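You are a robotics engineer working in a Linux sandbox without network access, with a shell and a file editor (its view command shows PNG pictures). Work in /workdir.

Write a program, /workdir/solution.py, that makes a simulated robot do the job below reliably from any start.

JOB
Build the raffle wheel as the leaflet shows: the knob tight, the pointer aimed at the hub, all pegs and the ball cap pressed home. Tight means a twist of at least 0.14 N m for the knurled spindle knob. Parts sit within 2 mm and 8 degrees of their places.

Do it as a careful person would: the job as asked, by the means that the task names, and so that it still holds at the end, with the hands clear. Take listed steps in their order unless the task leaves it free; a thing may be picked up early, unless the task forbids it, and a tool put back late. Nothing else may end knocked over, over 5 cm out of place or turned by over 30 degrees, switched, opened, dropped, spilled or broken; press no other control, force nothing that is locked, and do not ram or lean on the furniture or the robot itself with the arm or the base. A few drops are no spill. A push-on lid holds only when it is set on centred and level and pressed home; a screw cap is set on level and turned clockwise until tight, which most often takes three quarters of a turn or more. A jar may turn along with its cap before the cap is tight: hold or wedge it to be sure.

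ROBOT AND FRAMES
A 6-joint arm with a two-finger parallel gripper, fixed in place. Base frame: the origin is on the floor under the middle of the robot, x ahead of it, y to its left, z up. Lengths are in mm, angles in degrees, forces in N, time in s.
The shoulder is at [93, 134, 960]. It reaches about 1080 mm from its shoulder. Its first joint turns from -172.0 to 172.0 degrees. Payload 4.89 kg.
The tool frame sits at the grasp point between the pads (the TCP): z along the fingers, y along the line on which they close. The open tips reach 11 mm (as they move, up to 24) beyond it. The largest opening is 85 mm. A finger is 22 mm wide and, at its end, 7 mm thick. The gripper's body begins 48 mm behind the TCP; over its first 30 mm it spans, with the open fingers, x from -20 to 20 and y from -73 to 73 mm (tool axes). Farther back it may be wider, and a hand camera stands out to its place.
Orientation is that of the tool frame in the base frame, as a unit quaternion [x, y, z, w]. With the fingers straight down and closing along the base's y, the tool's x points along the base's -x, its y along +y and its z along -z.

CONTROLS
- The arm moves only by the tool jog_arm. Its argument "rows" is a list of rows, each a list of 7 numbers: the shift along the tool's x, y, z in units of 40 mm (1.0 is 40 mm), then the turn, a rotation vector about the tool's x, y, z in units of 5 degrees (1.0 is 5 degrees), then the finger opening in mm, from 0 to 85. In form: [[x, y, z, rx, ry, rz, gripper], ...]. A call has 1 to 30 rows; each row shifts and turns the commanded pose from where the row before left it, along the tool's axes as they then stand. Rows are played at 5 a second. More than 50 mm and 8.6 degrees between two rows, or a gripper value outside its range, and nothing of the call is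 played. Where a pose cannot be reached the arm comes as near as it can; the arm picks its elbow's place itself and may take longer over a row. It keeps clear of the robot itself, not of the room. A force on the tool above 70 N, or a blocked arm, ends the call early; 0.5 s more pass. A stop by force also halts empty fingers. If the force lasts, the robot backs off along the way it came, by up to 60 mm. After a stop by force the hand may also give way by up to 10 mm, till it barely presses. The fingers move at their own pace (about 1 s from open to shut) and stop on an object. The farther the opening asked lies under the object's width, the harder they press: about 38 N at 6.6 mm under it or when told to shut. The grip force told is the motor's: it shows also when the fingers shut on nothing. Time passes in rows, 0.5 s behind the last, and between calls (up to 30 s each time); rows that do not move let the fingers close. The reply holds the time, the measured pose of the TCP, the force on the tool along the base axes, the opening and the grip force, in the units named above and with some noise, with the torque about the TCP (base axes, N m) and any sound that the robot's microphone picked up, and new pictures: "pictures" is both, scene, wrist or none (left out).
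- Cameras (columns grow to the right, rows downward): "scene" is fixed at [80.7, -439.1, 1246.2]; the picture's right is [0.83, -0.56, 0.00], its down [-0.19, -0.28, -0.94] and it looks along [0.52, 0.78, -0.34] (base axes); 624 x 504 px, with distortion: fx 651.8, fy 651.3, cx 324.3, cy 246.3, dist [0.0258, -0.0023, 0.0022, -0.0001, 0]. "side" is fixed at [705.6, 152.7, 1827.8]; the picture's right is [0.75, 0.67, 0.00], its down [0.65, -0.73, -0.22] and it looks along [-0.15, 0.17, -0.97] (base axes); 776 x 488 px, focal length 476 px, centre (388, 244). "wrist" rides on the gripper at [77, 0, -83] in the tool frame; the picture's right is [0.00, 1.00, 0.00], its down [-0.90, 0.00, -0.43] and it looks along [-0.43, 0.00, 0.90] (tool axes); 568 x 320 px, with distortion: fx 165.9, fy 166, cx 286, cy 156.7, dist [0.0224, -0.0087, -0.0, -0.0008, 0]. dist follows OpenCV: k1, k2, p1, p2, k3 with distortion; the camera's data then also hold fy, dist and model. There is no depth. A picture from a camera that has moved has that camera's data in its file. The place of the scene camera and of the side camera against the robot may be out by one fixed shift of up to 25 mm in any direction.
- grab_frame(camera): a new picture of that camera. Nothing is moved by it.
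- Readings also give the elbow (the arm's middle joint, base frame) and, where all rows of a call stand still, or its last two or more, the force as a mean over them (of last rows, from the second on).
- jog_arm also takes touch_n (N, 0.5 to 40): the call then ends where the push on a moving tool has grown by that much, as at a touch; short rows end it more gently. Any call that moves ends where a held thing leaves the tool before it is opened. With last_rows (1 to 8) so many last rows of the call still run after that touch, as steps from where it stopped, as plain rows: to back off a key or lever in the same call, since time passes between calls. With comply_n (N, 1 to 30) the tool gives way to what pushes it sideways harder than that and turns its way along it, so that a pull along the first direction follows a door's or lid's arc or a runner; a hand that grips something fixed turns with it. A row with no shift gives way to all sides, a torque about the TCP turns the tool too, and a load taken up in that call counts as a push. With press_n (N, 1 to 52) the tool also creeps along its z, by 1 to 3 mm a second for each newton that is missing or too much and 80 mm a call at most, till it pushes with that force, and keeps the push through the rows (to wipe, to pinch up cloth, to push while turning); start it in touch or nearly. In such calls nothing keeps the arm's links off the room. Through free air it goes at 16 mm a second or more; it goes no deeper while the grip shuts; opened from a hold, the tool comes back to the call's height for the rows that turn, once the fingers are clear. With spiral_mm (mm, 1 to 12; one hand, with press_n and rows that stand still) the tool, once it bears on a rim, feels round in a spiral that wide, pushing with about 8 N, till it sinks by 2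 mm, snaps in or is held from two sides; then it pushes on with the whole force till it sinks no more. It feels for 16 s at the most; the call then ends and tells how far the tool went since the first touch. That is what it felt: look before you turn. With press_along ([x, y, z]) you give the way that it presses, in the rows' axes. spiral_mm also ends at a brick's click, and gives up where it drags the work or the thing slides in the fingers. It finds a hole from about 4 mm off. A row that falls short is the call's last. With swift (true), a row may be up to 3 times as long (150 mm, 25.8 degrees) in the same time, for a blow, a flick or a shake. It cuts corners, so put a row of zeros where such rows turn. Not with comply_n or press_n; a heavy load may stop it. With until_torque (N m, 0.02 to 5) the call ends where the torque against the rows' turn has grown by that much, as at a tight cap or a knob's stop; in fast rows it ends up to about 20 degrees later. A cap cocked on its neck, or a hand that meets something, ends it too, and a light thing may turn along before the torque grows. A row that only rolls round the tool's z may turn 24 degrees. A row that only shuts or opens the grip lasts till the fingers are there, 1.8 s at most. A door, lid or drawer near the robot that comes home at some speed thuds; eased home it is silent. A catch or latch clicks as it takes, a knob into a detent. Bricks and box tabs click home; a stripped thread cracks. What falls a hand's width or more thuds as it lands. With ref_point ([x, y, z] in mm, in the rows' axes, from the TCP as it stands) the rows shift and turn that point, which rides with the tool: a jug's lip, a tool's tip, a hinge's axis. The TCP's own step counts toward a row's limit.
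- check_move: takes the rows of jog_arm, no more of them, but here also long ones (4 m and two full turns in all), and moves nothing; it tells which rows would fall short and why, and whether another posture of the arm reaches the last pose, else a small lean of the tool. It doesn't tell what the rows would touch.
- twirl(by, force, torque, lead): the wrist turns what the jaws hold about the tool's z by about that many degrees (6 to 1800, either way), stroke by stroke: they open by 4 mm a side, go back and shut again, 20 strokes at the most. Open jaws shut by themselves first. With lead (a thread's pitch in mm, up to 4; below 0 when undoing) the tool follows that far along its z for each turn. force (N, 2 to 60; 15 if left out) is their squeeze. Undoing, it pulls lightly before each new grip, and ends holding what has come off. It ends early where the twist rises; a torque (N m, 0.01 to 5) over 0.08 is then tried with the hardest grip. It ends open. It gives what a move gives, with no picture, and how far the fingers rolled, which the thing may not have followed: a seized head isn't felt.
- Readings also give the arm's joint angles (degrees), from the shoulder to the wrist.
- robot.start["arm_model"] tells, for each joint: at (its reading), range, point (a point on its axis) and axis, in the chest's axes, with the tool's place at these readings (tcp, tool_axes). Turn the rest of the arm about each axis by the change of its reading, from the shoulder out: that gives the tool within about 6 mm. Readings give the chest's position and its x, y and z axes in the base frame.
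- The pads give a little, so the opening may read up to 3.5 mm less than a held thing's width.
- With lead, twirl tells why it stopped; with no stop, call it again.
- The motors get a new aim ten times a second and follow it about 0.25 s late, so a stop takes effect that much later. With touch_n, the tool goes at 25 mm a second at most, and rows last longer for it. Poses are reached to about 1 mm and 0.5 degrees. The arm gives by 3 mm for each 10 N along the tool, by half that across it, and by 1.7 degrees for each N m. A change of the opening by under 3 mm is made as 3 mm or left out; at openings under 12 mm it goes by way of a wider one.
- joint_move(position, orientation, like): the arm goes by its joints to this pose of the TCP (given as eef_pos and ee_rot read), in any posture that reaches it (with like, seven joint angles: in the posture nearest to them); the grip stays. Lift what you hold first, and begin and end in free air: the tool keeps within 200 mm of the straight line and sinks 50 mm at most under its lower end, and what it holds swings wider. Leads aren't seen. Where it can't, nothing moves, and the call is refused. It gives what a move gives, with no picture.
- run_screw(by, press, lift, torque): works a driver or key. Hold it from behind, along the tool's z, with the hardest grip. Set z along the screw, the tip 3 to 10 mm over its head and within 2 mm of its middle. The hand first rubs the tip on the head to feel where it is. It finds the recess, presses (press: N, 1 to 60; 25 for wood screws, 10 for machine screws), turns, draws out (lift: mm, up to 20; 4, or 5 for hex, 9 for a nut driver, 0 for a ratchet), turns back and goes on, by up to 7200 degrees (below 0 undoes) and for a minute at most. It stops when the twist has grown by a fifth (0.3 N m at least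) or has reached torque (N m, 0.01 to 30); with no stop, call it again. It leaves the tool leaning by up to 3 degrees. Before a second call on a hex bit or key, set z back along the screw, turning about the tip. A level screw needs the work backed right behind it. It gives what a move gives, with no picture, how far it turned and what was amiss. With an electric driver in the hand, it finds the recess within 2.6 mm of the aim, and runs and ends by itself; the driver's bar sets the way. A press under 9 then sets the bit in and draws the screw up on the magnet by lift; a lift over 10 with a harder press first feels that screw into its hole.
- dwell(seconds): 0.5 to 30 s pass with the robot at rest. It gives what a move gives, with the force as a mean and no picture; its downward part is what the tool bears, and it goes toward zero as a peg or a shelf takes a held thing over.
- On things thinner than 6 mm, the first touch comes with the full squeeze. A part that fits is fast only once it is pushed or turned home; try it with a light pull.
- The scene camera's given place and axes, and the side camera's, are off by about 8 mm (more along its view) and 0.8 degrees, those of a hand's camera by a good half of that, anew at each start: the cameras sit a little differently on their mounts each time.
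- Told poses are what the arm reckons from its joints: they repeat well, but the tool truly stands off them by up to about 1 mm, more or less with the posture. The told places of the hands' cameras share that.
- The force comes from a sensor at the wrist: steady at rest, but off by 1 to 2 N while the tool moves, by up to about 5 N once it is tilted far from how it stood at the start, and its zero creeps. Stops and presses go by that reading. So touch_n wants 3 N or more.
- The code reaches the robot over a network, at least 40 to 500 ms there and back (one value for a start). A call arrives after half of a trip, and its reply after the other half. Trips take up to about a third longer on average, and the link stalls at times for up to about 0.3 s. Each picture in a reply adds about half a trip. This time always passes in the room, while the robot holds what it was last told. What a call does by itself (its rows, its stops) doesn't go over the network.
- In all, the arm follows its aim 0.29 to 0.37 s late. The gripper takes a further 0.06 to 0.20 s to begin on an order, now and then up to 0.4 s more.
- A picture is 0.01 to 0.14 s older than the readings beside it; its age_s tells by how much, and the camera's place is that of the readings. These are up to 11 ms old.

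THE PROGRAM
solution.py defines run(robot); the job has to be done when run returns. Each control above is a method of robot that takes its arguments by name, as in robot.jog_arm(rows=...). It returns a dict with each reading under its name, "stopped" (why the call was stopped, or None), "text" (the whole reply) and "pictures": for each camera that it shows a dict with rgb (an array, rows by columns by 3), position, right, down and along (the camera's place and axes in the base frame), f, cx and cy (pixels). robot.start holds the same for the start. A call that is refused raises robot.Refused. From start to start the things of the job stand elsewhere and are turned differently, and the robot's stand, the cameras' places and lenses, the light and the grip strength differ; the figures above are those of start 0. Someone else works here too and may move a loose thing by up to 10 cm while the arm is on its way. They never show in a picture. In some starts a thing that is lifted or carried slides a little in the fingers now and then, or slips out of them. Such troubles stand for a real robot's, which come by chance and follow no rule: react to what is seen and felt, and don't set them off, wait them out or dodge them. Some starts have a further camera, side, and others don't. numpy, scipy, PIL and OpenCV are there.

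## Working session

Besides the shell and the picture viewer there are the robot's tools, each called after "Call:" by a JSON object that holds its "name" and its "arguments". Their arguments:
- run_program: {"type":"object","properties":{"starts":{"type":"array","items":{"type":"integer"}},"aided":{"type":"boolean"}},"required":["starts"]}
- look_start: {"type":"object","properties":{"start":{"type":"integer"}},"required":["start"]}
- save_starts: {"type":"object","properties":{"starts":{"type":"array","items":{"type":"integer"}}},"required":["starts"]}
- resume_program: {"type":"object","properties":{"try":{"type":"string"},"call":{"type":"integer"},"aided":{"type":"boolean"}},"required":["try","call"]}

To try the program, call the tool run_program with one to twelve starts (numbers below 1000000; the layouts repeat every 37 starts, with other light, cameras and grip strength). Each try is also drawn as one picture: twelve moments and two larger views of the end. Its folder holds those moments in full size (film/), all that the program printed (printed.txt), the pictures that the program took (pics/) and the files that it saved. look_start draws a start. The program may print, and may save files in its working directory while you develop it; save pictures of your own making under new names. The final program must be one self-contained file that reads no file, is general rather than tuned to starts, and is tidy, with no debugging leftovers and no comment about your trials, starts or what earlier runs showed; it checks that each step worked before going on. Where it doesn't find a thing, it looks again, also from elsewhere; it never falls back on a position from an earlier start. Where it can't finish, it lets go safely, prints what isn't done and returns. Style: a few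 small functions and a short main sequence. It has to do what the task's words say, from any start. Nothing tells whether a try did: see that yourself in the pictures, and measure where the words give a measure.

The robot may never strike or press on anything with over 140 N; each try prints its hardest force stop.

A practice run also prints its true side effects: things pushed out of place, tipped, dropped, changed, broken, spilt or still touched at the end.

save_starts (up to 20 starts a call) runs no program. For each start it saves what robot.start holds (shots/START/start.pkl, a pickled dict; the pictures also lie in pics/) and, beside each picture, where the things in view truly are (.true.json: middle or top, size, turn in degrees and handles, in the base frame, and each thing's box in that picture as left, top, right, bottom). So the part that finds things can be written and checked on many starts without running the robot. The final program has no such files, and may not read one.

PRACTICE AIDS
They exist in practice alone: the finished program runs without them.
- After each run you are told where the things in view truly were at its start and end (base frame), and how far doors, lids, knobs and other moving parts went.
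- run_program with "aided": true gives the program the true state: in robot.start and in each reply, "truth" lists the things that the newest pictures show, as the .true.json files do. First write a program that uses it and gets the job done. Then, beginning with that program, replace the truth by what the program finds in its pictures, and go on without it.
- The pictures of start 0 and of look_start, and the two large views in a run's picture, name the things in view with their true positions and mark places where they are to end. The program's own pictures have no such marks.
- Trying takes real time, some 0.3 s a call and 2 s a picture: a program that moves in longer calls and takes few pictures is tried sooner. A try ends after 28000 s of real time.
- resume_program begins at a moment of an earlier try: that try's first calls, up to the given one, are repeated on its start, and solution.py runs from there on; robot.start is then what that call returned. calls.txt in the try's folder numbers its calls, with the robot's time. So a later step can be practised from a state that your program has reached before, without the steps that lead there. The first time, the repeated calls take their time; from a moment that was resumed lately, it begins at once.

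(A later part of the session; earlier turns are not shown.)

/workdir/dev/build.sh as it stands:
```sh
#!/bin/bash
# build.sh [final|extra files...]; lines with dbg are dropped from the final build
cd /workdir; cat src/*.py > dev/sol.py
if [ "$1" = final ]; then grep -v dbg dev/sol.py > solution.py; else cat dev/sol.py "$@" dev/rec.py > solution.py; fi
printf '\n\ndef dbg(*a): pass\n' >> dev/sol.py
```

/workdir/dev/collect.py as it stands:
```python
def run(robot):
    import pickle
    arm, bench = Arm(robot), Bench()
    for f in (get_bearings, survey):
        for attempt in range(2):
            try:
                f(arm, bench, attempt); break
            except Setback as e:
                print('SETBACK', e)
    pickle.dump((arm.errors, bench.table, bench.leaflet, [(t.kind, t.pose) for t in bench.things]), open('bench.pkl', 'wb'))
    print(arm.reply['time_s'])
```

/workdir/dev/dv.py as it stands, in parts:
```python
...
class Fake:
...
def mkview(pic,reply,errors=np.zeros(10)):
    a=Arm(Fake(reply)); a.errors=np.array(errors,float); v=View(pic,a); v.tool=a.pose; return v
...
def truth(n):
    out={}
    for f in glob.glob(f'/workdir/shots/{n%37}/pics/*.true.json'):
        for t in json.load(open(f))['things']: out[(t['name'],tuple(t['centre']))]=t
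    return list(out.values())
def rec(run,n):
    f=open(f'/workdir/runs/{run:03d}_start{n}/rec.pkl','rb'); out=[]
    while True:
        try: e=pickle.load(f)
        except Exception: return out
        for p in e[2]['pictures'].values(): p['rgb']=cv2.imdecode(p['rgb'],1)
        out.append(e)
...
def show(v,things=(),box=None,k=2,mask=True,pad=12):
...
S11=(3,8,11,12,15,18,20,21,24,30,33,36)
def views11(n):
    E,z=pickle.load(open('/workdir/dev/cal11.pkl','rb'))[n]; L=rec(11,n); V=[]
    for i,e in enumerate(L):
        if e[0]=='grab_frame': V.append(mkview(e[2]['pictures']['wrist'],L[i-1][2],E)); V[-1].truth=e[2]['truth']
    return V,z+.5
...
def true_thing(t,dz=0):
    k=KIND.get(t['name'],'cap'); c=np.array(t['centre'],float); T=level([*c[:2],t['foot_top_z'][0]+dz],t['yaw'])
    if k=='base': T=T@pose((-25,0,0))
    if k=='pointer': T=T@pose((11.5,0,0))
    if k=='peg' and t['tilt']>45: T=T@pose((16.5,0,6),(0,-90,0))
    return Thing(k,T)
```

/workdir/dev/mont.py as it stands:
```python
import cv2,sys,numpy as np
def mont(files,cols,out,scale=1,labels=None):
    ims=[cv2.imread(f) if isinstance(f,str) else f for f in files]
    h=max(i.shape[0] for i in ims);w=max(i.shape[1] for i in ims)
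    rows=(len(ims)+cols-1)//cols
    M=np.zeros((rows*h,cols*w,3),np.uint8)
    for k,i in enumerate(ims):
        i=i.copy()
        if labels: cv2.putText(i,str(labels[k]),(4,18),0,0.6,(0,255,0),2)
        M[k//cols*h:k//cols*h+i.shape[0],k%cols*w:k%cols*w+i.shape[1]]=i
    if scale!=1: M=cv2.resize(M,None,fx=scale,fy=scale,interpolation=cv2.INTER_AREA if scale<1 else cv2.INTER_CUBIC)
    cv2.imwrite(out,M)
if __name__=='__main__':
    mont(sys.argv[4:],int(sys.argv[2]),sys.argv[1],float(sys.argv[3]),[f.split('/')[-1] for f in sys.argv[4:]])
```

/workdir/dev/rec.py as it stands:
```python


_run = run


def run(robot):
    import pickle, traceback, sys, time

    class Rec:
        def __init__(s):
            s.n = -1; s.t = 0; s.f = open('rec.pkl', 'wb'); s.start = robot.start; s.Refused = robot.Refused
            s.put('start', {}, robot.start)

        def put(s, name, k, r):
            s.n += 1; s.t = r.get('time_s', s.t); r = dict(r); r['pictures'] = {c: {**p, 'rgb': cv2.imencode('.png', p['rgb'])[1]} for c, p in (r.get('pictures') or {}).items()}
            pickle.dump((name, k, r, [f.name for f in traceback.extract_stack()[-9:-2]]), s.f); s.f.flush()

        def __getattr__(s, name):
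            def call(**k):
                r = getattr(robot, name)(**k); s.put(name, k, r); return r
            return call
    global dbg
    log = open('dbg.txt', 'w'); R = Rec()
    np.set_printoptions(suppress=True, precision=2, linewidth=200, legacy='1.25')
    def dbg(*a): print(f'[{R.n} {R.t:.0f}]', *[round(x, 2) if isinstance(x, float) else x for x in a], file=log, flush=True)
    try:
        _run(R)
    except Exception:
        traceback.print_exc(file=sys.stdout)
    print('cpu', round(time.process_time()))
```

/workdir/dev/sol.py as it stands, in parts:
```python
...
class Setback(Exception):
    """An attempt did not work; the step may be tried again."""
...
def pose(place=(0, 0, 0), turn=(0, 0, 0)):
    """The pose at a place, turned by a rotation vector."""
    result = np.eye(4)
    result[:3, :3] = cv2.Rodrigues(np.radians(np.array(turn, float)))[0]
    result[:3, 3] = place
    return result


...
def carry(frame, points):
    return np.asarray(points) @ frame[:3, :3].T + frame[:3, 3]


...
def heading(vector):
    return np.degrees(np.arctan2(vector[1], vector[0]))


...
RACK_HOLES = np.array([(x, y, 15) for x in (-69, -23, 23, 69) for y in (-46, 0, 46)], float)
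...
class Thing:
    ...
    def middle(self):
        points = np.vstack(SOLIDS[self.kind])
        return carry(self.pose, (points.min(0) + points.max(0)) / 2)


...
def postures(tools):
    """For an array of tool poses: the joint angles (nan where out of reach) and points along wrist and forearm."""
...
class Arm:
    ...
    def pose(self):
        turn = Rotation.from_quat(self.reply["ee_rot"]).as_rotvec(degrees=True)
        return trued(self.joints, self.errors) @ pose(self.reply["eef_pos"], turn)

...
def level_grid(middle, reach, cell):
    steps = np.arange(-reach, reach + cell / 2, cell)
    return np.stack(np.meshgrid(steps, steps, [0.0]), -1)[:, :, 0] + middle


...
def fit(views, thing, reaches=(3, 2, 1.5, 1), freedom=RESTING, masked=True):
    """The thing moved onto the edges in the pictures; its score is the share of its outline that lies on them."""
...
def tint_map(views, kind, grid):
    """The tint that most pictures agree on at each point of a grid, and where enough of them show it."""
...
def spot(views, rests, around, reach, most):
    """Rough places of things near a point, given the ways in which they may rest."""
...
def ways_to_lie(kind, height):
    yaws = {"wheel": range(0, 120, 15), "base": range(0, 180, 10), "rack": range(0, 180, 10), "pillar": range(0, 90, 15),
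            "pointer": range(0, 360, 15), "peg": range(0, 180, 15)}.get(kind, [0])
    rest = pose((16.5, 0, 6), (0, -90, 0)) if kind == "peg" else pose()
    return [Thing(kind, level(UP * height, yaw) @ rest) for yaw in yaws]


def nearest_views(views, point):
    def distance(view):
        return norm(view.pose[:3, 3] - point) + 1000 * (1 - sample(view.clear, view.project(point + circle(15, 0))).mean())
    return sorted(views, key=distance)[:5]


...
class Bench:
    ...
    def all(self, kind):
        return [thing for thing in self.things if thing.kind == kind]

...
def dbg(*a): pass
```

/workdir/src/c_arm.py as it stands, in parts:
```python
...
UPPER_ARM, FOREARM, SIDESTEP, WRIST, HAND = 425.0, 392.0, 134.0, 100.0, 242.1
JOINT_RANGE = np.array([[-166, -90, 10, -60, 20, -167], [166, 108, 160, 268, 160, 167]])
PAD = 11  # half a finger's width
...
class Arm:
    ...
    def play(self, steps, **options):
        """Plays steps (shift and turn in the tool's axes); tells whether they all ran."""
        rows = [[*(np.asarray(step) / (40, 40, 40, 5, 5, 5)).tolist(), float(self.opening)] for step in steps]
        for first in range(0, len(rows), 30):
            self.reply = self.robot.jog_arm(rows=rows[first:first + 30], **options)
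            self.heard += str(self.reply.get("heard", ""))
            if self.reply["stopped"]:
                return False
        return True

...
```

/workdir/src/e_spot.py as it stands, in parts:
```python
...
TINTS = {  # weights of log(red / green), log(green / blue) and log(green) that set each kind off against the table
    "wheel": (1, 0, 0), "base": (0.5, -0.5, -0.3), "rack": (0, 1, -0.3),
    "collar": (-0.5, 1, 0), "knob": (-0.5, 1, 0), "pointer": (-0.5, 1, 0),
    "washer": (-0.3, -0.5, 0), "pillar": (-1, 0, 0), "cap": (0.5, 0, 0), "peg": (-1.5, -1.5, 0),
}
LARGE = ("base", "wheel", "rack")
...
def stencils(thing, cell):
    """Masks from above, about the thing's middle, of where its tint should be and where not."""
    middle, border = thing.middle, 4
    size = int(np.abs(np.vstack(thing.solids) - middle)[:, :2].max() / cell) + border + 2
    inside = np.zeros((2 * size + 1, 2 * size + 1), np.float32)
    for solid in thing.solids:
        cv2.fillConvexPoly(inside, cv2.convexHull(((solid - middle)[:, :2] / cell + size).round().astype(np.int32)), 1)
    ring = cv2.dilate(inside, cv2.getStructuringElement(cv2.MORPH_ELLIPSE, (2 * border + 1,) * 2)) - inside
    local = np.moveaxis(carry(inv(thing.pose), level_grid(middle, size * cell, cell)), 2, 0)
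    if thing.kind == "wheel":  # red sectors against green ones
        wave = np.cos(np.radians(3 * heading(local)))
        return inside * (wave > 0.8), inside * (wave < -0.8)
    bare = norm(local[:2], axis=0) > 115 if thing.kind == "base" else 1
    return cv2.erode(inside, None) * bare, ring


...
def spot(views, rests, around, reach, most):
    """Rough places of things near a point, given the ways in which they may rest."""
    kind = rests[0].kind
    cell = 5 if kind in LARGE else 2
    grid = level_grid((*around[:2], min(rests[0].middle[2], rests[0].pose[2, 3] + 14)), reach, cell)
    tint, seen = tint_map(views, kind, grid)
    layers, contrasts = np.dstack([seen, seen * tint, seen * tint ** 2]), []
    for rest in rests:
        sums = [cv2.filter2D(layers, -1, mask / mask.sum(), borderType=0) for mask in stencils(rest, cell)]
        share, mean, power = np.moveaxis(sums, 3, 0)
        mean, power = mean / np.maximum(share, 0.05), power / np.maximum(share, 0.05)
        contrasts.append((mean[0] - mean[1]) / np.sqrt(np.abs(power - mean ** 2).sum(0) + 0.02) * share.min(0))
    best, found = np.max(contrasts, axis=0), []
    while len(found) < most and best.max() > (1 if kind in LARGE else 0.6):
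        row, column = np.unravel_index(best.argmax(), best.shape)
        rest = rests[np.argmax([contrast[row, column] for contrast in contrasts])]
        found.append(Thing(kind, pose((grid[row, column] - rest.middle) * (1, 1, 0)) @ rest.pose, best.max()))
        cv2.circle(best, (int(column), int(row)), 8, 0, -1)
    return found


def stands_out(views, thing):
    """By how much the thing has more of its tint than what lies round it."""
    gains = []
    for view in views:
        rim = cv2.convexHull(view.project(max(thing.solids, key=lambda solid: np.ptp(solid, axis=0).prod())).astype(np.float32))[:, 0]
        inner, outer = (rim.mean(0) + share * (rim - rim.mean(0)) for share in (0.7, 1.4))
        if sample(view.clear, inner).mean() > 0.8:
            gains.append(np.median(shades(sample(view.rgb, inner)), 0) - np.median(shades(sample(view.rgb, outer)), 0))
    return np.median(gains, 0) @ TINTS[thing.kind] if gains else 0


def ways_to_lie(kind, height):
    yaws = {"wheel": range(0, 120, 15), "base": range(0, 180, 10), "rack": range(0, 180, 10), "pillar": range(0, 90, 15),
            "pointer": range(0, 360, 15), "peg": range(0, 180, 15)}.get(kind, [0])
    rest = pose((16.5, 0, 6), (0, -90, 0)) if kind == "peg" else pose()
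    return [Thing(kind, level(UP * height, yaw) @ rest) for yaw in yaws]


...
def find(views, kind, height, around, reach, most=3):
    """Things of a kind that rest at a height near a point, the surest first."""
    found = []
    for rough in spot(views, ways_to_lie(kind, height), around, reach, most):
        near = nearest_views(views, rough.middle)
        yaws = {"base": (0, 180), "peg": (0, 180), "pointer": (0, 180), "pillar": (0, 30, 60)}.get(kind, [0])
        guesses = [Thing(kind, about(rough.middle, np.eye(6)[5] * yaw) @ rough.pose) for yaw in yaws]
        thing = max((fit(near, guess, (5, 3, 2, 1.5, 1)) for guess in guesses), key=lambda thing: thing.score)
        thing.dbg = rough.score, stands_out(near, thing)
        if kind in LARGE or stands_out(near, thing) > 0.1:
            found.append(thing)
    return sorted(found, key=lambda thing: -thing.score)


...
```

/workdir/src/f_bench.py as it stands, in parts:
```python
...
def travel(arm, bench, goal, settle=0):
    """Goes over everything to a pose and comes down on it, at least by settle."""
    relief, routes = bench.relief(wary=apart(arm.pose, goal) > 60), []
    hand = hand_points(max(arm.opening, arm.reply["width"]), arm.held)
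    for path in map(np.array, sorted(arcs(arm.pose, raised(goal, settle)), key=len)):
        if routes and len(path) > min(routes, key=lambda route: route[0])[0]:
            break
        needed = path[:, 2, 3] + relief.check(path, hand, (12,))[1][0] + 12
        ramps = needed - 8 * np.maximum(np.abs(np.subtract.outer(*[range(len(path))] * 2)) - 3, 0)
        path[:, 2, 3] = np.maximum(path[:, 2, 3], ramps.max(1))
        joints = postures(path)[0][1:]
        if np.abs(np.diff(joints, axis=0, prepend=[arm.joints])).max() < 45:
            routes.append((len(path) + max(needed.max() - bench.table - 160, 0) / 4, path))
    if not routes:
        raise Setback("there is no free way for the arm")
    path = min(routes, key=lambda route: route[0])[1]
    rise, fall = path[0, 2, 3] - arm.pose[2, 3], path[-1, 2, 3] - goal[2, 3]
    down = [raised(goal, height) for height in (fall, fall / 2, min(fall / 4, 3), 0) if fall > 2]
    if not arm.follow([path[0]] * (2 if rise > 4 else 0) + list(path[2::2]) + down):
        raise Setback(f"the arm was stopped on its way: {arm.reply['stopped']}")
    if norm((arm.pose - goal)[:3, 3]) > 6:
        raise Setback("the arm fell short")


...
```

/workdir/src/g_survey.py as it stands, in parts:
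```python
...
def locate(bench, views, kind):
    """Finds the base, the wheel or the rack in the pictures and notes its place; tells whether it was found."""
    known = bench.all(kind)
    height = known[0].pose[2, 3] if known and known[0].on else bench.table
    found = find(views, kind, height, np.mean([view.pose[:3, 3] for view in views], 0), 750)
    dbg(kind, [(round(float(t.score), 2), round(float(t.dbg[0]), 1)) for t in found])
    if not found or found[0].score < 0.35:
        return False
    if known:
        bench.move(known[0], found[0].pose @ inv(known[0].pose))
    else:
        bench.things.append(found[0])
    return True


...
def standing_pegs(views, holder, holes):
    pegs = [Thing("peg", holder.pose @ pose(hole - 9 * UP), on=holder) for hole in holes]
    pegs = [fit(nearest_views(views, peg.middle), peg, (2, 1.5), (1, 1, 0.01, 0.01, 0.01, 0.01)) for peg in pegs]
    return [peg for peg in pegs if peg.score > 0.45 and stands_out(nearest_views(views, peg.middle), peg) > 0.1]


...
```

```bash
cd /workdir && cat runs/012_start{37,40,52}/dbg.txt; cat > /tmp/t3.py <<'E'
import sys,time; sys.path.insert(0,'dev')
from dv import *
for n in (39,45,61,68):
    L=rec(12,n); T=Arm(Fake(L[0][2])).pose
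    for i,e in enumerate(L):
        if e[0]=='jog_arm':
            for r in e[1]['rows']: T=T@pose(np.array(r[:3])*40,np.array(r[3:6])*5)
            A=Arm(Fake(e[2])).pose
            if norm((A-T)[:3,3])>3: print(n,i,T[:3,3],A[:3,3],e[2]['joint angles'],postures(T[None])[0],e[2]['stopped'],[l for l in e[2]['text'].split('\n') if l.split(':')[0] not in L[0][2]])
E
python /tmp/t3.py
```

```text
[2 4] base [(0.96, 1.7)]
[18 22] base [(0.75, 2.0)]
[18 22] wheel [(0.82, 2.4)]
[34 48] wheel [(0.71, 2.5)]
[34 48] cal [ 0.07 -2.31 -0.04  0.34  0.12 -0.25 -0.08  0.07  0.06 -0.14] 750.29 [0.85, 0.93, 0.9, 0.9, 0.91, 0.88, 0.87, 0.9]
[50 70] base [(0.82, 2.1)]
[50 70] wheel [(0.88, 2.4)]
[50 70] rack [(0.2, 1.0)]
[66 89] base [(0.79, 2.1)]
[66 89] wheel [(0.87, 2.4)]
[66 89] rack [(0.19, 1.0)]
[2 2] base [(0.71, 2.0)]
[18 22] base [(0.76, 2.5)]
[18 22] wheel [(0.83, 2.2)]
[34 52] wheel [(0.81, 2.1)]
[34 52] cal [ 0.82  3.01  0.82 -0.16  0.07  0.07 -0.1   0.02  0.03  0.  ] 751.0 [0.86, 0.91, 0.82, 0.92, 0.85, 0.86, 0.92, 0.89]
[51 79] base [(0.74, 2.5)]
[51 79] wheel [(0.85, 2.2)]
[51 79] rack [(0.2, 1.0)]
[67 100] base [(0.75, 2.5)]
[67 100] wheel [(0.84, 2.2)]
[67 100] rack [(0.68, 1.1), (0.16, 1.1)]
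[89 139] base [(0.62, 2.6)]
[2 4] base [(0.55, 1.6)]
[18 19] base [(0.28, 2.1)]
[20 23] base [(0.29, 1.8)]
[22 25] base [(0.64, 1.7)]
[38 40] base [(0.28, 2.0)]
[54 54] base [(0.26, 2.1)]
[70 69] base [(0.26, 2.0)]
39 19 [ 35.41 395.06 896.56] [221.3 272.  953.6] [32.6, -24.3, 0.0, 136.7, 111.3, 88.0, -117.9] [[  67.77   -4.8   132.85  124.08   80.91 -112.55]] None ["out of reach, approached as far as the arm can: row 12 (row 12: the arm would meet the robot's body; short by 35.0 mm and 5.0 degrees)", "joints allow a turn about the tool's z of: [290.0, -50.0]"]
39 20 [   7.93  597.87 1007.33] [221.6 271.9 953.6] [32.5, -24.3, 0.0, 136.7, 111.2, 88.0, -118.0] [[  83.8    15.24   93.11  109.54   94.19 -100.08]] None ["out of reach, approached as far as the arm can: row 1 (row 1: the arm would meet the robot's body; short by 39.0 mm and 2.0 degrees)", "joints allow a turn about the tool's z of: [290.0, -50.0]"]
45 19 [-26.78 323.68 821.73] [287.8 151.1 954.7] [29.5, -31.5, 0.0, 149.8, 132.6, 118.3, -118.2] [[115.95  26.03 149.71 181.42 144.71 -97.16]] None ["out of reach, approached as far as the arm can: row 8 (row 8: the arm would meet the robot's body; short by 18.0 mm and 3.0 degrees)", "joints allow a turn about the tool's z of: [290.0, -50.0]"]
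45 20 [-354.13  425.3   834.59] [288.  152.4 954.7] [29.7, -31.2, 0.0, 149.5, 132.3, 118.2, -117.9] [[134.57  33.54  99.86 126.12 124.6  -86.25]] None ["out of reach, approached as far as the arm can: row 1 (row 1: the arm would meet the robot's body; short by 37.0 mm and 2.0 degrees)", "joints allow a turn about the tool's z of: [290.0, -50.0]"]
61 19 [ 47.93 447.7  885.32] [281.1 278.4 964.3] [36.1, -20.9, 0.0, 137.9, 128.3, 99.3, -140.7] [[  76.78    1.67  137.24  155.02   94.71 -163.58]] None ["out of reach, approached as far as the arm can: row 10 (row 10: the arm would meet the robot's body; short by 6.0 mm and 1.0 degrees)", "joints allow a turn about the tool's z of: [310.0, -30.0]"]
61 20 [-154.01  505.41  979.45] [ 248.3  484.5 1060.4] [59.5, 3.3, 0.0, 100.0, 105.1, 101.9, -99.3] [[ 104.17    8.63  108.52  124.59  101.96 -119.26]] None ["joints allow a turn about the tool's z of: [270.0, -70.0]"]
61 22 [-263.31  360.79  972.03] [  70.1  519.6 1060.2] [79.6, 3.1, 0.0, 100.4, 105.6, 102.0, -99.2] [[ 122.01    0.7   118.51  126.68  102.17 -121.83]] None ["joints allow a turn about the tool's z of: [270.0, -70.0]"]
61 24 [ -4.49 604.67 984.52] [ 403.9  393.5 1059.5] [39.5, 3.6, 0.0, 99.8, 105.2, 101.7, -99.7] [[  88.16   15.97   98.29  121.22  101.95 -115.69]] None ["joints allow a turn about the tool's z of: [270.0, -70.0]"]
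61 26 [409.6  586.49 993.75] [ 568.    12.9 1060.9] [-8.1, 1.6, 0.0, 101.8, 105.3, 101.8, -99.7] [[  51.98   25.63   82.53  113.36  101.48 -103.94]] None ["joints allow a turn about the tool's z of: [270.0, -70.0]"]
61 28 [284.36 624.47 991.34] [ 547.2  142.3 1059.8] [6.8, 1.5, 0.0, 102.0, 105.6, 102.1, -99.8] [[  62.88   22.96   87.13  116.07  101.69 -108.02]] None ["joints allow a turn about the tool's z of: [270.0, -70.0]"]
61 30 [153.71 629.89 989.41] [ 495.   262.9 1060.1] [21.6, 1.5, 0.0, 102.1, 105.8, 101.8, -99.9] [[  73.82   19.35   92.8   118.89  101.55 -111.91]] None ["joints allow a turn about the tool's z of: [270.0, -70.0]"]
61 32 [ 26.35 601.7  986.12] [ 413.8  365.  1060.4] [36.3, 1.6, 0.0, 101.8, 105.4, 101.8, -99.6] [[  85.11   15.12   99.18  121.39  101.73 -115.25]] None ["joints allow a turn about the tool's z of: [270.0, -70.0]"]
61 34 [-89.92 541.19 981.4 ] [ 308.2  442.5 1059.3] [51.3, 1.6, 0.0, 102.1, 105.6, 102.2, -99.6] [[  96.88   10.09  106.47  124.08  101.91 -118.62]] None ["joints allow a turn about the tool's z of: [270.0, -70.0]"]
61 36 [-187.3   453.55  977.99] [ 187.2  491.7 1060.7] [65.8, 1.4, 0.0, 102.0, 105.6, 101.6, -99.9] [[ 109.13    4.45  113.52  125.54  101.68 -121.31]] None ["joints allow a turn about the tool's z of: [270.0, -70.0]"]
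61 38 [-258.66  343.28  972.43] [  56.7  508.8 1061.1] [80.9, 1.7, 0.0, 101.6, 105.2, 102.0, -99.7] [[ 122.62   -1.5   120.55  126.37  102.09 -122.78]] None ["joints allow a turn about the tool's z of: [270.0, -70.0]"]
61 40 [-298.3   218.43  967.01] [ -72.5  489.  1060.3] [95.5, 1.3, 0.0, 102.1, 105.4, 101.6, -100.1] [[ 137.12   -8.    127.14  126.1   101.99 -123.13]] None ["joints allow a turn about the tool's z of: [270.0, -70.0]"]
61 42 [-197.11  250.23  732.2 ] [ -9.  412.9 822.4] [104.4, 38.1, 0.0, 145.9, 219.8, 134.7, -135.7] [[nan nan nan nan nan nan]] None ["joints allow a turn about the tool's z of: [310.0, -40.0]"]
61 44 [-274.82  316.07  794.68] [ 19.  511.1 884.6] [87.4, 16.2, 0.0, 112.7, 125.2, 106.8, -77.0] [[129.7   20.56 129.97 154.34 108.87 -99.98]] None ["joints allow a turn about the tool's z of: [250.0, -90.0]"]
61 46 [-354.33  353.62  732.53] [ 15.6 599.2 822. ] [90.7, 56.0, 0.0, 58.0, 62.6, 113.6, -18.0] [[140.37  53.03  81.66  88.13 125.93 -27.11]] None ["joints allow a turn about the tool's z of: [190.0, -150.0]"]
61 48 [-235.87  359.33  810.33] [ 75.  494.7 898.3] [72.1, 6.1, 0.0, 126.1, 142.2, 89.1, -2.7] [[110.98  14.54 135.9  160.66  86.78 -28.04]] None ["joints allow a turn about the tool's z of: [170.0, -170.0]"]
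61 50 [-294.09  447.45  762.18] [127.5 585.5 847.5] [68.1, 44.8, 0.0, 70.5, 73.6, 84.8, 6.1] [[117.43  49.18  76.32  84.96  96.12  -3.74]] None ["joints allow a turn about the tool's z of: [160.0, -180.0]"]
61 52 [-137.84  475.43  779.72] [220.6 457.2 861.8] [34.6, 24.0, 0.0, 111.7, 92.8, 51.3, 34.1] [[84.12 40.02 96.83 89.91 62.58 22.71]] None ["joints allow a turn about the tool's z of: [140.0, -210.0]"]
61 54 [-237.6   359.64  809.39] [ 74.2 497.  897.2] [77.6, 11.9, 0.0, 114.9, 123.7, 99.8, 107.9] [[119.28  17.55 127.93 147.65 101.99  84.8 ]] None ["joints allow a turn about the tool's z of: [60.0, -280.0]"]
61 56 [-153.7   346.02  780.74] [ 97.  415.3 866.9] [51.0, -1.9, 0.0, 152.3, 169.3, 65.9, 130.0] [[ 83.36  16.61 151.3  172.17  60.76  94.56]] None ["joints allow a turn about the tool's z of: [40.0, -300.0]"]
61 58 [-273.68  291.07  951.69] [   3.   498.9 1042.6] [87.5, 4.3, 0.0, 100.5, 101.3, 103.2, -76.2] [[129.97  -0.96 122.45 124.05 105.64 -98.45]] None ["joints allow a turn about the tool's z of: [250.0, -100.0]"]
61 59 [-285.68  285.58  968.78] [  -6.1  508.1 1059.4] [87.9, 2.3, 0.0, 101.1, 105.0, 101.6, -100.2] [[ 129.81   -3.92  123.37  126.53  102.23 -122.99]] None ["joints allow a turn about the tool's z of: [270.0, -70.0]"]
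61 61 [-238.06  387.63  973.85] [ 106.3  509.1 1060.2] [75.4, 2.0, 0.0, 101.6, 105.7, 102.1, -99.6] [[ 117.79    1.06  117.98  126.86  102.18 -122.  ]] None ["joints allow a turn about the tool's z of: [270.0, -70.0]"]
61 63 [-169.07  478.69  977.65] [ 218.7  487.2 1060.1] [62.4, 2.1, 0.0, 101.4, 105.6, 101.7, -99.9] [[ 106.49    6.35  111.51  125.46  101.97 -120.42]] None ["joints allow a turn about the tool's z of: [270.0, -70.0]"]
61 65 [-80.93 550.92 981.56] [ 322.1  438.7 1059.5] [49.8, 2.0, 0.0, 101.5, 105.5, 102.0, -99.7] [[  95.95   11.09  105.18  123.58  102.15 -118.02]] None ["joints allow a turn about the tool's z of: [270.0, -70.0]"]
61 67 [ 20.17 602.88 985.52] [ 412.7  370.3 1059.7] [36.9, 2.3, 0.0, 101.2, 105.0, 101.8, -99.7] [[  85.82   15.43   98.87  121.27  101.99 -115.27]] None ["joints allow a turn about the tool's z of: [270.0, -70.0]"]
61 69 [130.83 630.96 988.96] [ 485.9  282.9 1060. ] [24.2, 2.0, 0.0, 101.5, 105.7, 102.1, -99.6] [[  75.96   19.1    93.31  119.33  101.84 -112.23]] None ["joints allow a turn about the tool's z of: [270.0, -70.0]"]
61 71 [244.98 633.98 991.07] [ 538.7  181.5 1060. ] [11.2, 2.0, 0.0, 101.5, 105.6, 101.7, -99.8] [[  66.35   22.52   87.84  116.46  101.69 -108.97]] None ["joints allow a turn about the tool's z of: [270.0, -70.0]"]
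61 73 [356.64 611.   992.63] [ 566.6   71.5 1060.2] [-1.4, 2.1, 0.0, 101.3, 105.2, 101.9, -99.7] [[  56.95   25.2    83.43  113.93  101.79 -105.48]] None ["joints allow a turn about the tool's z of: [270.0, -70.0]"]
61 75 [412.22 592.73 992.77] [ 574.3   13.3 1060.3] [-7.9, 2.6, 0.0, 100.8, 105.2, 102.0, -99.4] [[  52.19   26.67   81.06  112.67  101.65 -103.51]] None ["joints allow a turn about the tool's z of: [270.0, -70.0]"]
61 77 [286.91 631.69 990.44] [ 554.4  143.3 1058.6] [6.9, 2.5, 0.0, 101.3, 105.9, 102.2, -99.4] [[  63.01   24.04   85.66  115.55  101.8  -107.61]] None ["joints allow a turn about the tool's z of: [270.0, -70.0]"]
61 79 [156.19 637.01 989.44] [ 502.4  263.7 1059.6] [21.4, 2.8, 0.0, 100.6, 104.9, 102.0, -99.7] [[  73.81   20.47   91.07  117.81  101.63 -111.66]] None ["joints allow a turn about the tool's z of: [270.0, -70.0]"]
61 81 [ 28.39 609.08 986.62] [ 421.8  365.5 1060.1] [35.7, 2.3, 0.0, 101.2, 105.7, 101.6, -99.7] [[  84.9    15.94   98.03  121.17  101.53 -115.21]] None ["joints allow a turn about the tool's z of: [270.0, -70.0]"]
61 83 [-89.38 549.7  981.9 ] [ 316.   446.1 1059.5] [50.7, 2.5, 0.0, 101.0, 105.3, 101.9, -99.8] [[  96.73   11.13  105.08  123.61  101.93 -118.33]] None ["joints allow a turn about the tool's z of: [270.0, -70.0]"]
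61 85 [-187.04  464.08  977.27] [ 196.6  496.7 1060. ] [65.2, 2.6, 0.0, 100.8, 105.2, 101.8, -99.6] [[ 108.87    5.73  112.3   125.67  102.   -120.59]] None ["joints allow a turn about the tool's z of: [270.0, -70.0]"]
61 87 [-260.04  354.88  971.47] [  67.   514.8 1059.2] [79.9, 2.6, 0.0, 101.0, 105.5, 102.2, -99.5] [[ 122.07   -0.22  119.61  127.07  102.21 -122.19]] None ["joints allow a turn about the tool's z of: [270.0, -70.0]"]
61 89 [-303.41  230.57  966.95] [ -64.   499.5 1059.7] [94.5, 2.4, 0.0, 101.1, 105.6, 101.9, -99.5] [[ 136.54   -6.37  125.85  126.53  102.26 -122.37]] None ["joints allow a turn about the tool's z of: [270.0, -70.0]"]
68 19 [-92.41 240.98 873.12] [196.4 217.7 940.4] [27.3, -38.0, 0.0, 145.2, 109.2, 90.7, -153.0] [[ 127.17   -3.04  157.26  166.32  130.79 -108.17]] None ["out of reach, approached as far as the arm can: row 20 (row 20: the arm would meet the robot's body; short by 22.0 mm and 4.0 degrees)", "joints allow a turn about the tool's z of: [320.0, -20.0]"]
68 20 [-149.53  241.27  860.59] [196.6 217.8 940.5] [27.3, -38.0, 0.0, 145.2, 109.1, 90.7, -153.0] [[ 142.31   16.91  153.58  181.44  144.39 -103.41]] None ["out of reach, approached as far as the arm can: row 1 (row 1: the arm would meet the robot's body; short by 29.0 mm and 8.0 degrees)", "joints allow a turn about the tool's z of: [320.0, -20.0]"]
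68 21 [-398.97  326.76  990.09] [196.6 217.8 940.5] [27.3, -38.0, 0.0, 145.2, 109.1, 90.7, -153.0] [[152.89  23.96 100.84 107.57 152.99 -49.88]] None ["out of reach, approached as far as the arm can: row 1 (row 1: the arm would meet the robot's body; short by 37.0 mm and 3.0 degrees)", "joints allow a turn about the tool's z of: [320.0, -20.0]"]
```

```bash
cd /workdir
cat >> dev/dv.py <<'E'
def load(run,n):
    E,z,leaf,things=pickle.load(open(f'/workdir/runs/{run:03d}_start{n}/bench.pkl','rb')); L=rec(run,n); V=[]; last=L[0][2]
    for i,e in enumerate(L):
        if e[0]=='grab_frame': v=mkview(e[2]['pictures']['wrist'],last,E); v.truth=e[2].get('truth'); v.stack=e[3]; v.i=i; V.append(v)
        else: last=e[2]
    return V,z,leaf,[Thing(*t[:2]) for t in things]
E
cat > /tmp/t3.py <<'E'
import sys,time; sys.path.insert(0,'dev')
from dv import *
ims=[]
for n in (37,40,42,53,58,61,64,69):
    V,z,leaf,T=load(12,n); V=[v for v in V if 'survey' in v.stack and 'sweep' in v.stack][:8]
    c=T[0].middle; c[2]=z+7; g=level_grid(c,600,3); t,seen=tint_map(V,'rack',g); im=((t-np.median(t[seen]))*150+100).clip(0,255).astype(np.uint8)*seen
    im=cv2.cvtColor(im,cv2.COLOR_GRAY2BGR); cv2.polylines(im,[((leaf[0][:5,:2]-c[:2]+600)/3).astype(np.int32)],1,(0,0,255)); ims.append(im)
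mont(ims,4,'/tmp/a.png',1)
E
python /tmp/t3.py
```

```text
(no output)
```

View /tmp/a.png

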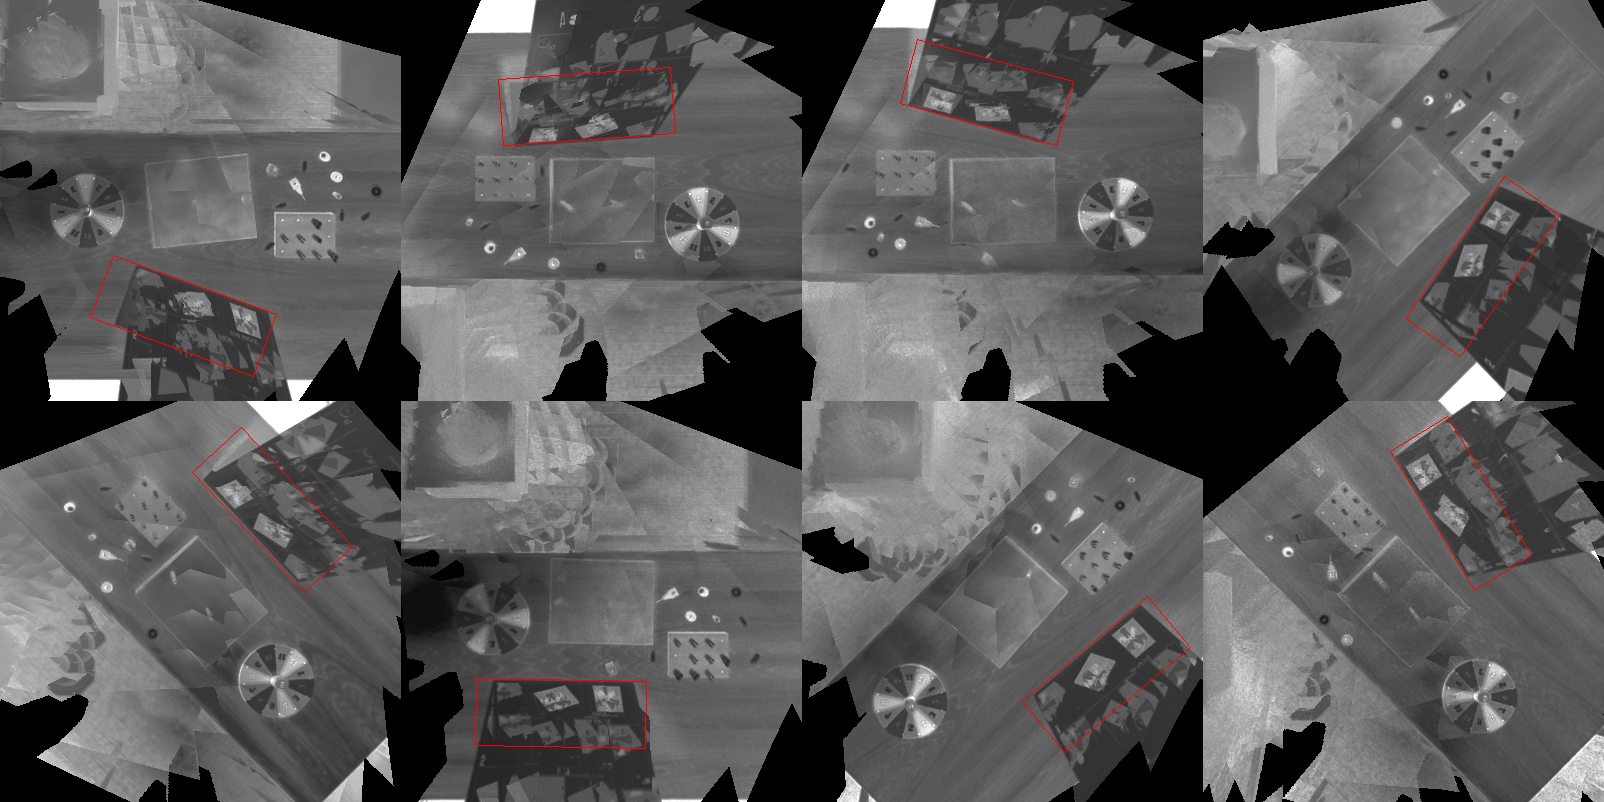

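```bash
cd /workdir && python - <<'E'
s=open('src/e_spot.py').read()
s=s.replace('''    bare = norm(local[:2], axis=0) > 115 if thing.kind == "base" else 1
    return cv2.erode(inside, None) * bare, ring''','''    inside = cv2.erode(inside, None)
    for x, y, radius in {"base": [(0, 0, 115)], "rack": RACK_HOLES}.get(thing.kind, ()):  # where other parts may be
        inside *= np.hypot(local[0] - x, local[1] - y) > radius
    return inside, ring''')
s=s.replace("best.max() > (1 if kind in LARGE else 0.6):","best.max() > (1 if kind in ('base', 'wheel') else 0.6):")
open('src/e_spot.py','w').write(s)
s=open('src/c_arm.py').read()
s=s.replace('[[-166, -90,','[[-166, -10,').replace('''if self.reply["stopped"]:''','''if self.reply["stopped"] or "out of reach" in self.reply["text"]:''')
open('src/c_arm.py','w').write(s)
s=open('src/f_bench.py').read()
s=s.replace('''        raise Setback(f"the arm was stopped on its way: {arm.reply['stopped']}")
    if norm((arm.pose - goal)[:3, 3]) > 6:
        raise Setback("the arm fell short")
''','''        raise Setback(arm.reply["stopped"] or "the arm fell short")
''')
open('src/f_bench.py','w').write(s)
E
dev/build.sh dev/collect.py; cat > /tmp/t3.py <<'E'
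import sys,time; sys.path.insert(0,'dev')
from dv import *
for n in (37,40,42,53,58,61,64,69):
    V,z,leaf,T=load(12,n); V=[v for v in V if 'survey' in v.stack and 'sweep' in v.stack][:8]; s=f'{n} '
    for tint in ((0,1,-.3),(.5,1,-.5),(0,.5,-.7),(0,1,-1)):
        TINTS['rack']=tint
        s+=' '.join(f"{f.score*100:.0f}/{f.dbg[0]:.1f}" for f in find(V,'rack',z,T[0].middle,600,4)[:3])+' | '
    print(s)
E
python /tmp/t3.py
```

```text
37 79/0.9 34/0.8 21/1.0 | 79/1.0 34/1.2 21/1.0 | 79/1.0 34/1.2 32/0.9 | 79/1.1 34/1.2 16/1.0 | 
40 67/1.0 20/1.7 19/0.7 | 67/1.3 32/1.0 24/0.9 | 68/1.2 32/1.0 24/0.9 | 68/1.4 32/1.0 24/1.0 | 
42 66/0.9 22/1.7 19/0.8 | 66/1.2 39/0.9 22/1.5 | 66/1.2 31/0.9 19/1.1 | 66/1.4 40/1.0 19/1.2 | 
53 29/2.6 19/1.0 8/1.1 | 29/2.3 23/1.1 17/1.0 | 29/1.5 23/1.1 8/1.3 | 29/1.9 23/1.2 7/1.4 | 
58 69/0.8 27/1.7 18/0.8 | 27/1.6 18/1.0 16/1.0 | 68/1.0 27/1.2 18/1.0 | 68/1.1 27/1.4 18/1.1 | 
61 72/0.8 35/0.9 14/0.8 | 72/1.0 39/1.1 35/1.4 | 72/1.1 40/1.0 39/1.0 | 72/1.2 40/1.0 39/1.1 | 
64 74/1.1 29/0.7 19/0.7 | 74/1.3 32/1.2 29/0.9 | 74/1.2 30/1.0 24/0.9 | 74/1.4 30/1.1 23/1.2 | 
69 70/0.8 30/0.8 21/0.8 | 70/1.0 30/0.9 23/1.1 | 70/1.0 23/0.9 23/1.1 | 70/1.1 23/1.0 23/1.2 | 
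```

```bash
cd /workdir && python - <<'E'
s=open('src/e_spot.py').read()
s=s.replace('"rack": (0, 1, -0.3)','"rack": (0, 1, -1)').replace("(int(column), int(row)), 8, 0, -1)","(int(column), int(row)), 4 * cell, 0, -1)")
open('src/e_spot.py','w').write(s)
s=open('src/g_survey.py').read()
s=s.replace(", 0), 750)",", 0), 750, 6)")
open('src/g_survey.py','w').write(s)
E
dev/build.sh dev/collect.py; cat > /tmp/t3.py <<'E'
import sys,time; sys.path.insert(0,'dev')
from dv import *
def test(n,V,z,T,base):
    t0=time.time(); rack=find(V,'rack',z,base.middle,600,6)[0]; P=standing_pegs(V,rack,RACK_HOLES)
    s=f'{n} rack {rack.score:.2f} st {len(P)} {min(p.score for p in P):.2f}'
    for kind in ('collar','knob','pointer','washer','pillar','cap','peg'):
        F=find(V,kind,z,(base.middle+rack.middle)/2,560,16 if kind=='peg' else 5); F=[f for f in F if not (np.abs(carry(inv(rack.pose),f.middle))[:2]<(90,67)).all()]
        s+=f' | {kind[:3]} '+' '.join(f"{'*' if min([norm(t.middle-f.middle) for t in T if t.kind==kind]+[99])<(15 if kind=='pointer' else 4) else ''}{f.score*100:.0f}" for f in F[:12-len(P) if kind=='peg' else 2])
    print(s,'>',[f'{f.score*100:.0f}' for f in F[12-len(P):][:2]],round(time.time()-t0))
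for n in (37,40,42,53,58,61,64,69):
    V,z,leaf,T=load(12,n); V=[v for v in V if 'survey' in v.stack][8:]; test(n,V,z,[true_thing(t) for t in truth(n)],T[0])
for n in S11:
    V,z=views11(n); T=[true_thing(t) for t in truth(n)]; test(n,V[:9],z,T,[t for t in T if t.kind=='base'][0])
E
python /tmp/t3.py
```

```text
37 rack 0.80 st 7 0.89 | col *80 52 | kno *93 80 | poi *83 41 | was *60 | pil *90 39 | cap 94 45 | peg *90 *76 74 *71 *64 > ['44', '43'] 10
40 rack 0.55 st 9 0.72 | col *83 48 | kno *88 41 | poi *77 36 | was *69 31 | pil *82 38 | cap 89 35 | peg *72 *63 *61 > ['46', '42'] 12
42 rack 0.54 st 9 0.74 | col *68 46 | kno *76 39 | poi *75 27 | was *54 | pil *86 45 | cap 81 37 | peg *73 *66 65 > ['46', '45'] 12Traceback (most recent call last):
  File "/tmp/t3.py", line 11, in <module>
    V,z,leaf,T=load(12,n); V=[v for v in V if 'survey' in v.stack][8:]; test(n,V,z,[true_thing(t) for t in truth(n)],T[0])
                                                                        ~~~~^^^^^^^^^^^^^^^^^^^^^^^^^^^^^^^^^^^^^^^^^^^^^^
  File "/tmp/t3.py", line 5, in test
    s=f'{n} rack {rack.score:.2f} st {len(P)} {min(p.score for p in P):.2f}'
                                               ~~~^^^^^^^^^^^^^^^^^^^^
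ValueError: min() iterable argument is empty
```

```bash
cd /workdir && cat > /tmp/t4.py <<'E'
import sys,time; sys.path.insert(0,'dev')
from dv import *
V,z,leaf,T=load(12,53); V=[v for v in V if 'survey' in v.stack][8:]
C=spot(V,ways_to_lie('rack',z),T[0].middle,600,8); print([(c.middle,c.score,heading(c.pose[:,0])) for c in C])
c=min(C,key=lambda c:norm(c.middle[:2]-(777,46))); N=nearest_views(V,c.middle); f=fit(N,c,(5,3,2,1.5,1)); g=fit(N,c,(8,5,3,2,1.5,1)); print(f.score,g.score)
mont([show(v,[c],'auto',400) for v in N[:4]],4,'/tmp/a.png')
E
python /tmp/t4.py
```

```text
[(array([ 188.76, -164.4 ,  757.45]), np.float32(1.4490429), np.float64(110.0)), (array([733.76, 805.6 , 757.45]), np.float32(1.3333534), np.float64(150.0)), (array([658.76, 170.6 , 757.45]), np.float32(1.2175947), np.float64(50.0)), (array([828.76,  15.6 , 757.45]), np.float32(1.0823305), np.float64(50.0)), (array([558.76, 300.6 , 757.45]), np.float32(1.0143553), np.float64(130.0)), (array([333.76,   5.6 , 757.45]), np.float32(0.83661747), np.float64(130.0)), (array([1083.76,  200.6 ,  757.45]), np.float32(0.8205537), np.float64(20.0)), (array([568.76, 105.6 , 757.45]), np.float32(0.7843438), np.float64(140.0))]
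0.07585623652954769 0.07827119905287214
```

View /tmp/a.png

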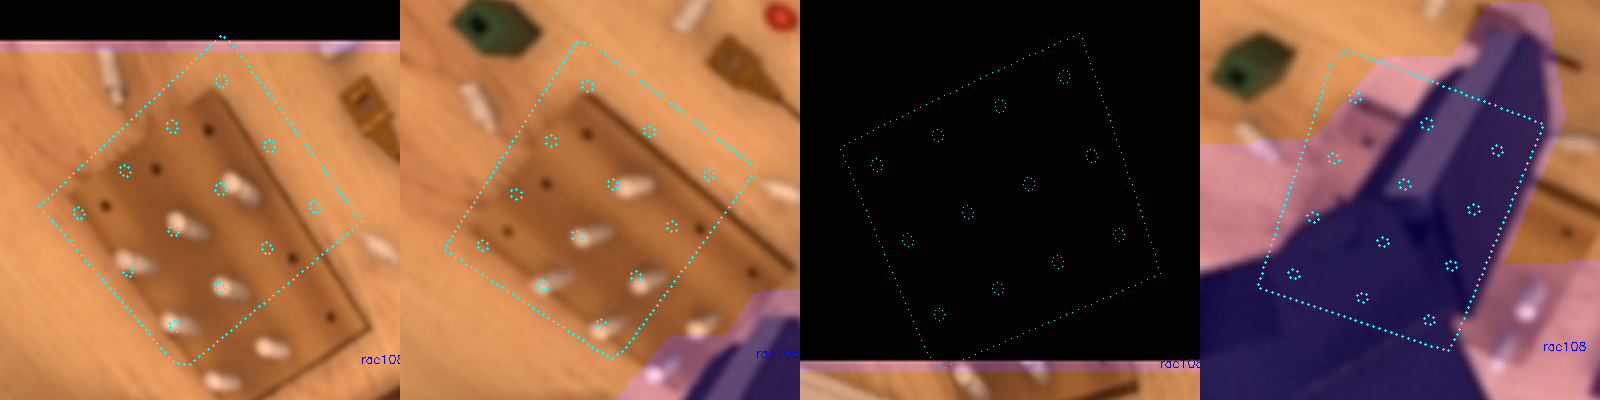

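```bash
cd /workdir && python - <<'E'
s=open('src/e_spot.py').read()
a=s.index('    best, found = np.max(contrasts'); b=s.index('def stands_out')
s=s[:a]+'''    contrasts = np.array(contrasts)
    groups = np.array_split(range(len(rests)), min(len(rests), 3))
    for _ in range(most):
        best = contrasts.max(0)
        if best.max() < (1 if kind in ("base", "wheel") else 0.6):
            return
        near = norm(grid - grid[best == best.max()][0], axis=2) < 4 * cell ** 2
        guesses = []
        for group in groups:
            local = contrasts[:, near][group]
            which, where = np.unravel_index(local.argmax(), local.shape)
            rest = rests[group[which]]
            guesses.append(Thing(kind, pose((grid[near][where] - rest.middle) * (1, 1, 0)) @ rest.pose))
        contrasts[:, near] = 0
        yield guesses


'''+s[b:]
s=s.replace('Rough places of things near a point, given the ways in which they may rest.','For each patch of a kind\'s tint near a point, a few guesses at how the thing rests there.')
a=s.index('    for rough in spot('); b=s.index('        if kind in LARGE or')
s=s[:a]+'''    for guesses in spot(views, ways_to_lie(kind, height), around, reach, most):
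        near = nearest_views(views, guesses[0].middle)
        thing = max((fit(near, guess, (5, 3, 2, 1.5, 1)) for guess in guesses), key=lambda thing: thing.score)
'''+s[b:]
s=s.replace('"base": range(0, 180, 10)','"base": range(0, 360, 8)').replace('"peg": range(0, 180, 15)','"peg": range(0, 360, 15)')
open('src/e_spot.py','w').write(s)
s=open('src/g_survey.py').read()
s=s.replace("[(round(float(t.score), 2), round(float(t.dbg[0]), 1)) for t in found]","np.array([t.score for t in found])")
open('src/g_survey.py','w').write(s)
E
dev/build.sh dev/collect.py; python /tmp/t3.py
```

```text
37 rack 0.80 st 7 0.89 | col *80 52 | kno *93 80 | poi *84 41 | was *60 | pil *91 39 | cap 94 45 | peg *90 *76 73 *71 *64 > ['49', '44'] 11
40 rack 0.55 st 9 0.72 | col *83 48 | kno *88 41 | poi *77 36 | was *69 31 | pil *82 38 | cap 89 35 | peg *74 *72 *64 > ['49', '46'] 13
42 rack 0.54 st 9 0.74 | col *68 46 | kno *76 39 | poi *78 35 | was *54 | pil *86 43 | cap 81 37 | peg *73 *66 65 > ['52', '47'] 13
53 rack 0.75 st 7 0.91 | col *80 46 | kno *80 71 | poi *86 45 | was *66 29 | pil *64 35 | cap 67 54 | peg *87 *83 81 *70 *69 > ['53', '50'] 12
58 rack 0.69 st 10 0.80 | col *87 59 | kno *89 60 | poi *83 48 | was *83 | pil *87 43 | cap 92 43 | peg *65 *63 > ['49', '46'] 12
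61 rack 0.72 st 9 0.91 | col *72 55 | kno *87 81 | poi *79 43 | was *64 50 | pil *78 40 | cap 83 57 | peg 78 *75 *74 > ['58', '55'] 12
64 rack 0.73 st 9 0.90 | col *92 56 | kno *88 68 | poi *87 48 | was *69 | pil *79 34 | cap 74 48 | peg *81 *78 *71 > ['64', '61'] 12Traceback (most recent call last):
  File "/tmp/t3.py", line 11, in <module>
    V,z,leaf,T=load(12,n); V=[v for v in V if 'survey' in v.stack][8:]; test(n,V,z,[true_thing(t) for t in truth(n)],T[0])
                                                                        ~~~~^^^^^^^^^^^^^^^^^^^^^^^^^^^^^^^^^^^^^^^^^^^^^^
  File "/tmp/t3.py", line 5, in test
    s=f'{n} rack {rack.score:.2f} st {len(P)} {min(p.score for p in P):.2f}'
                                               ~~~^^^^^^^^^^^^^^^^^^^^
ValueError: min() iterable argument is empty
```

```bash
cd /workdir && cat > /tmp/t4.py <<'E'
import sys,time; sys.path.insert(0,'dev')
from dv import *
V,z,leaf,T=load(12,69); V=[v for v in V if 'survey' in v.stack][8:]
for G in spot(V,ways_to_lie('rack',z),T[0].middle,600,10):
    N=nearest_views(V,G[0].middle); print([(c.middle[:2],round(heading(c.pose[:,0])),round(float(fit(N,c,(5,3,2,1.5,1)).score),2)) for c in G])
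E
python /tmp/t4.py
```

```text
[(array([ 890.56, -569.5 ]), 50, 0.22), (array([ 885.56, -564.5 ]), 60, 0.2), (array([ 790.56, -534.5 ]), 150, 0.26)]
[(array([ 515.56, -424.5 ]), 50, 0.26), (array([ 515.56, -439.5 ]), 110, 0.18), (array([ 510.56, -439.5 ]), 130, 0.22)]
[(array([ 820.56, -139.5 ]), 50, 0.11), (array([ 815.56, -139.5 ]), 60, 0.16), (array([ 820.56, -109.5 ]), 140, 0.21)]
[(array([ 685.56, -239.5 ]), 40, 0.36), (array([ 705.56, -249.5 ]), 60, 0.2), (array([ 660.56, -239.5 ]), 130, 0.25)]
[(array([705.56, -39.5 ]), 40, 0.37), (array([700.56, -34.5 ]), 60, 0.21), (array([730.56, -34.5 ]), 140, 0.23)]
[(array([1120.56, -594.5 ]), 40, 0.2), (array([1090.56, -609.5 ]), 60, 0.26), (array([1120.56, -599.5 ]), 160, 0.22)]
[(array([230.56, 120.5 ]), 30, 0.35), (array([185.56,  70.5 ]), 90, 0.35), (array([190.56,  70.5 ]), 130, 0.29)]
[(array([ 610.56, -329.5 ]), 40, 0.25), (array([ 620.56, -334.5 ]), 60, 0.19), (array([ 570.56, -359.5 ]), 140, 0.17)]
[(array([ 725.56, -519.5 ]), 20, 0.18), (array([ 740.56, -484.5 ]), 110, 0.21), (array([ 725.56, -499.5 ]), 150, 0.17)]
[(array([930.56, 185.5 ]), 40, 0.19), (array([955.56, 190.5 ]), 60, 0.25), (array([955.56, 110.5 ]), 120, 0.23)]
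```

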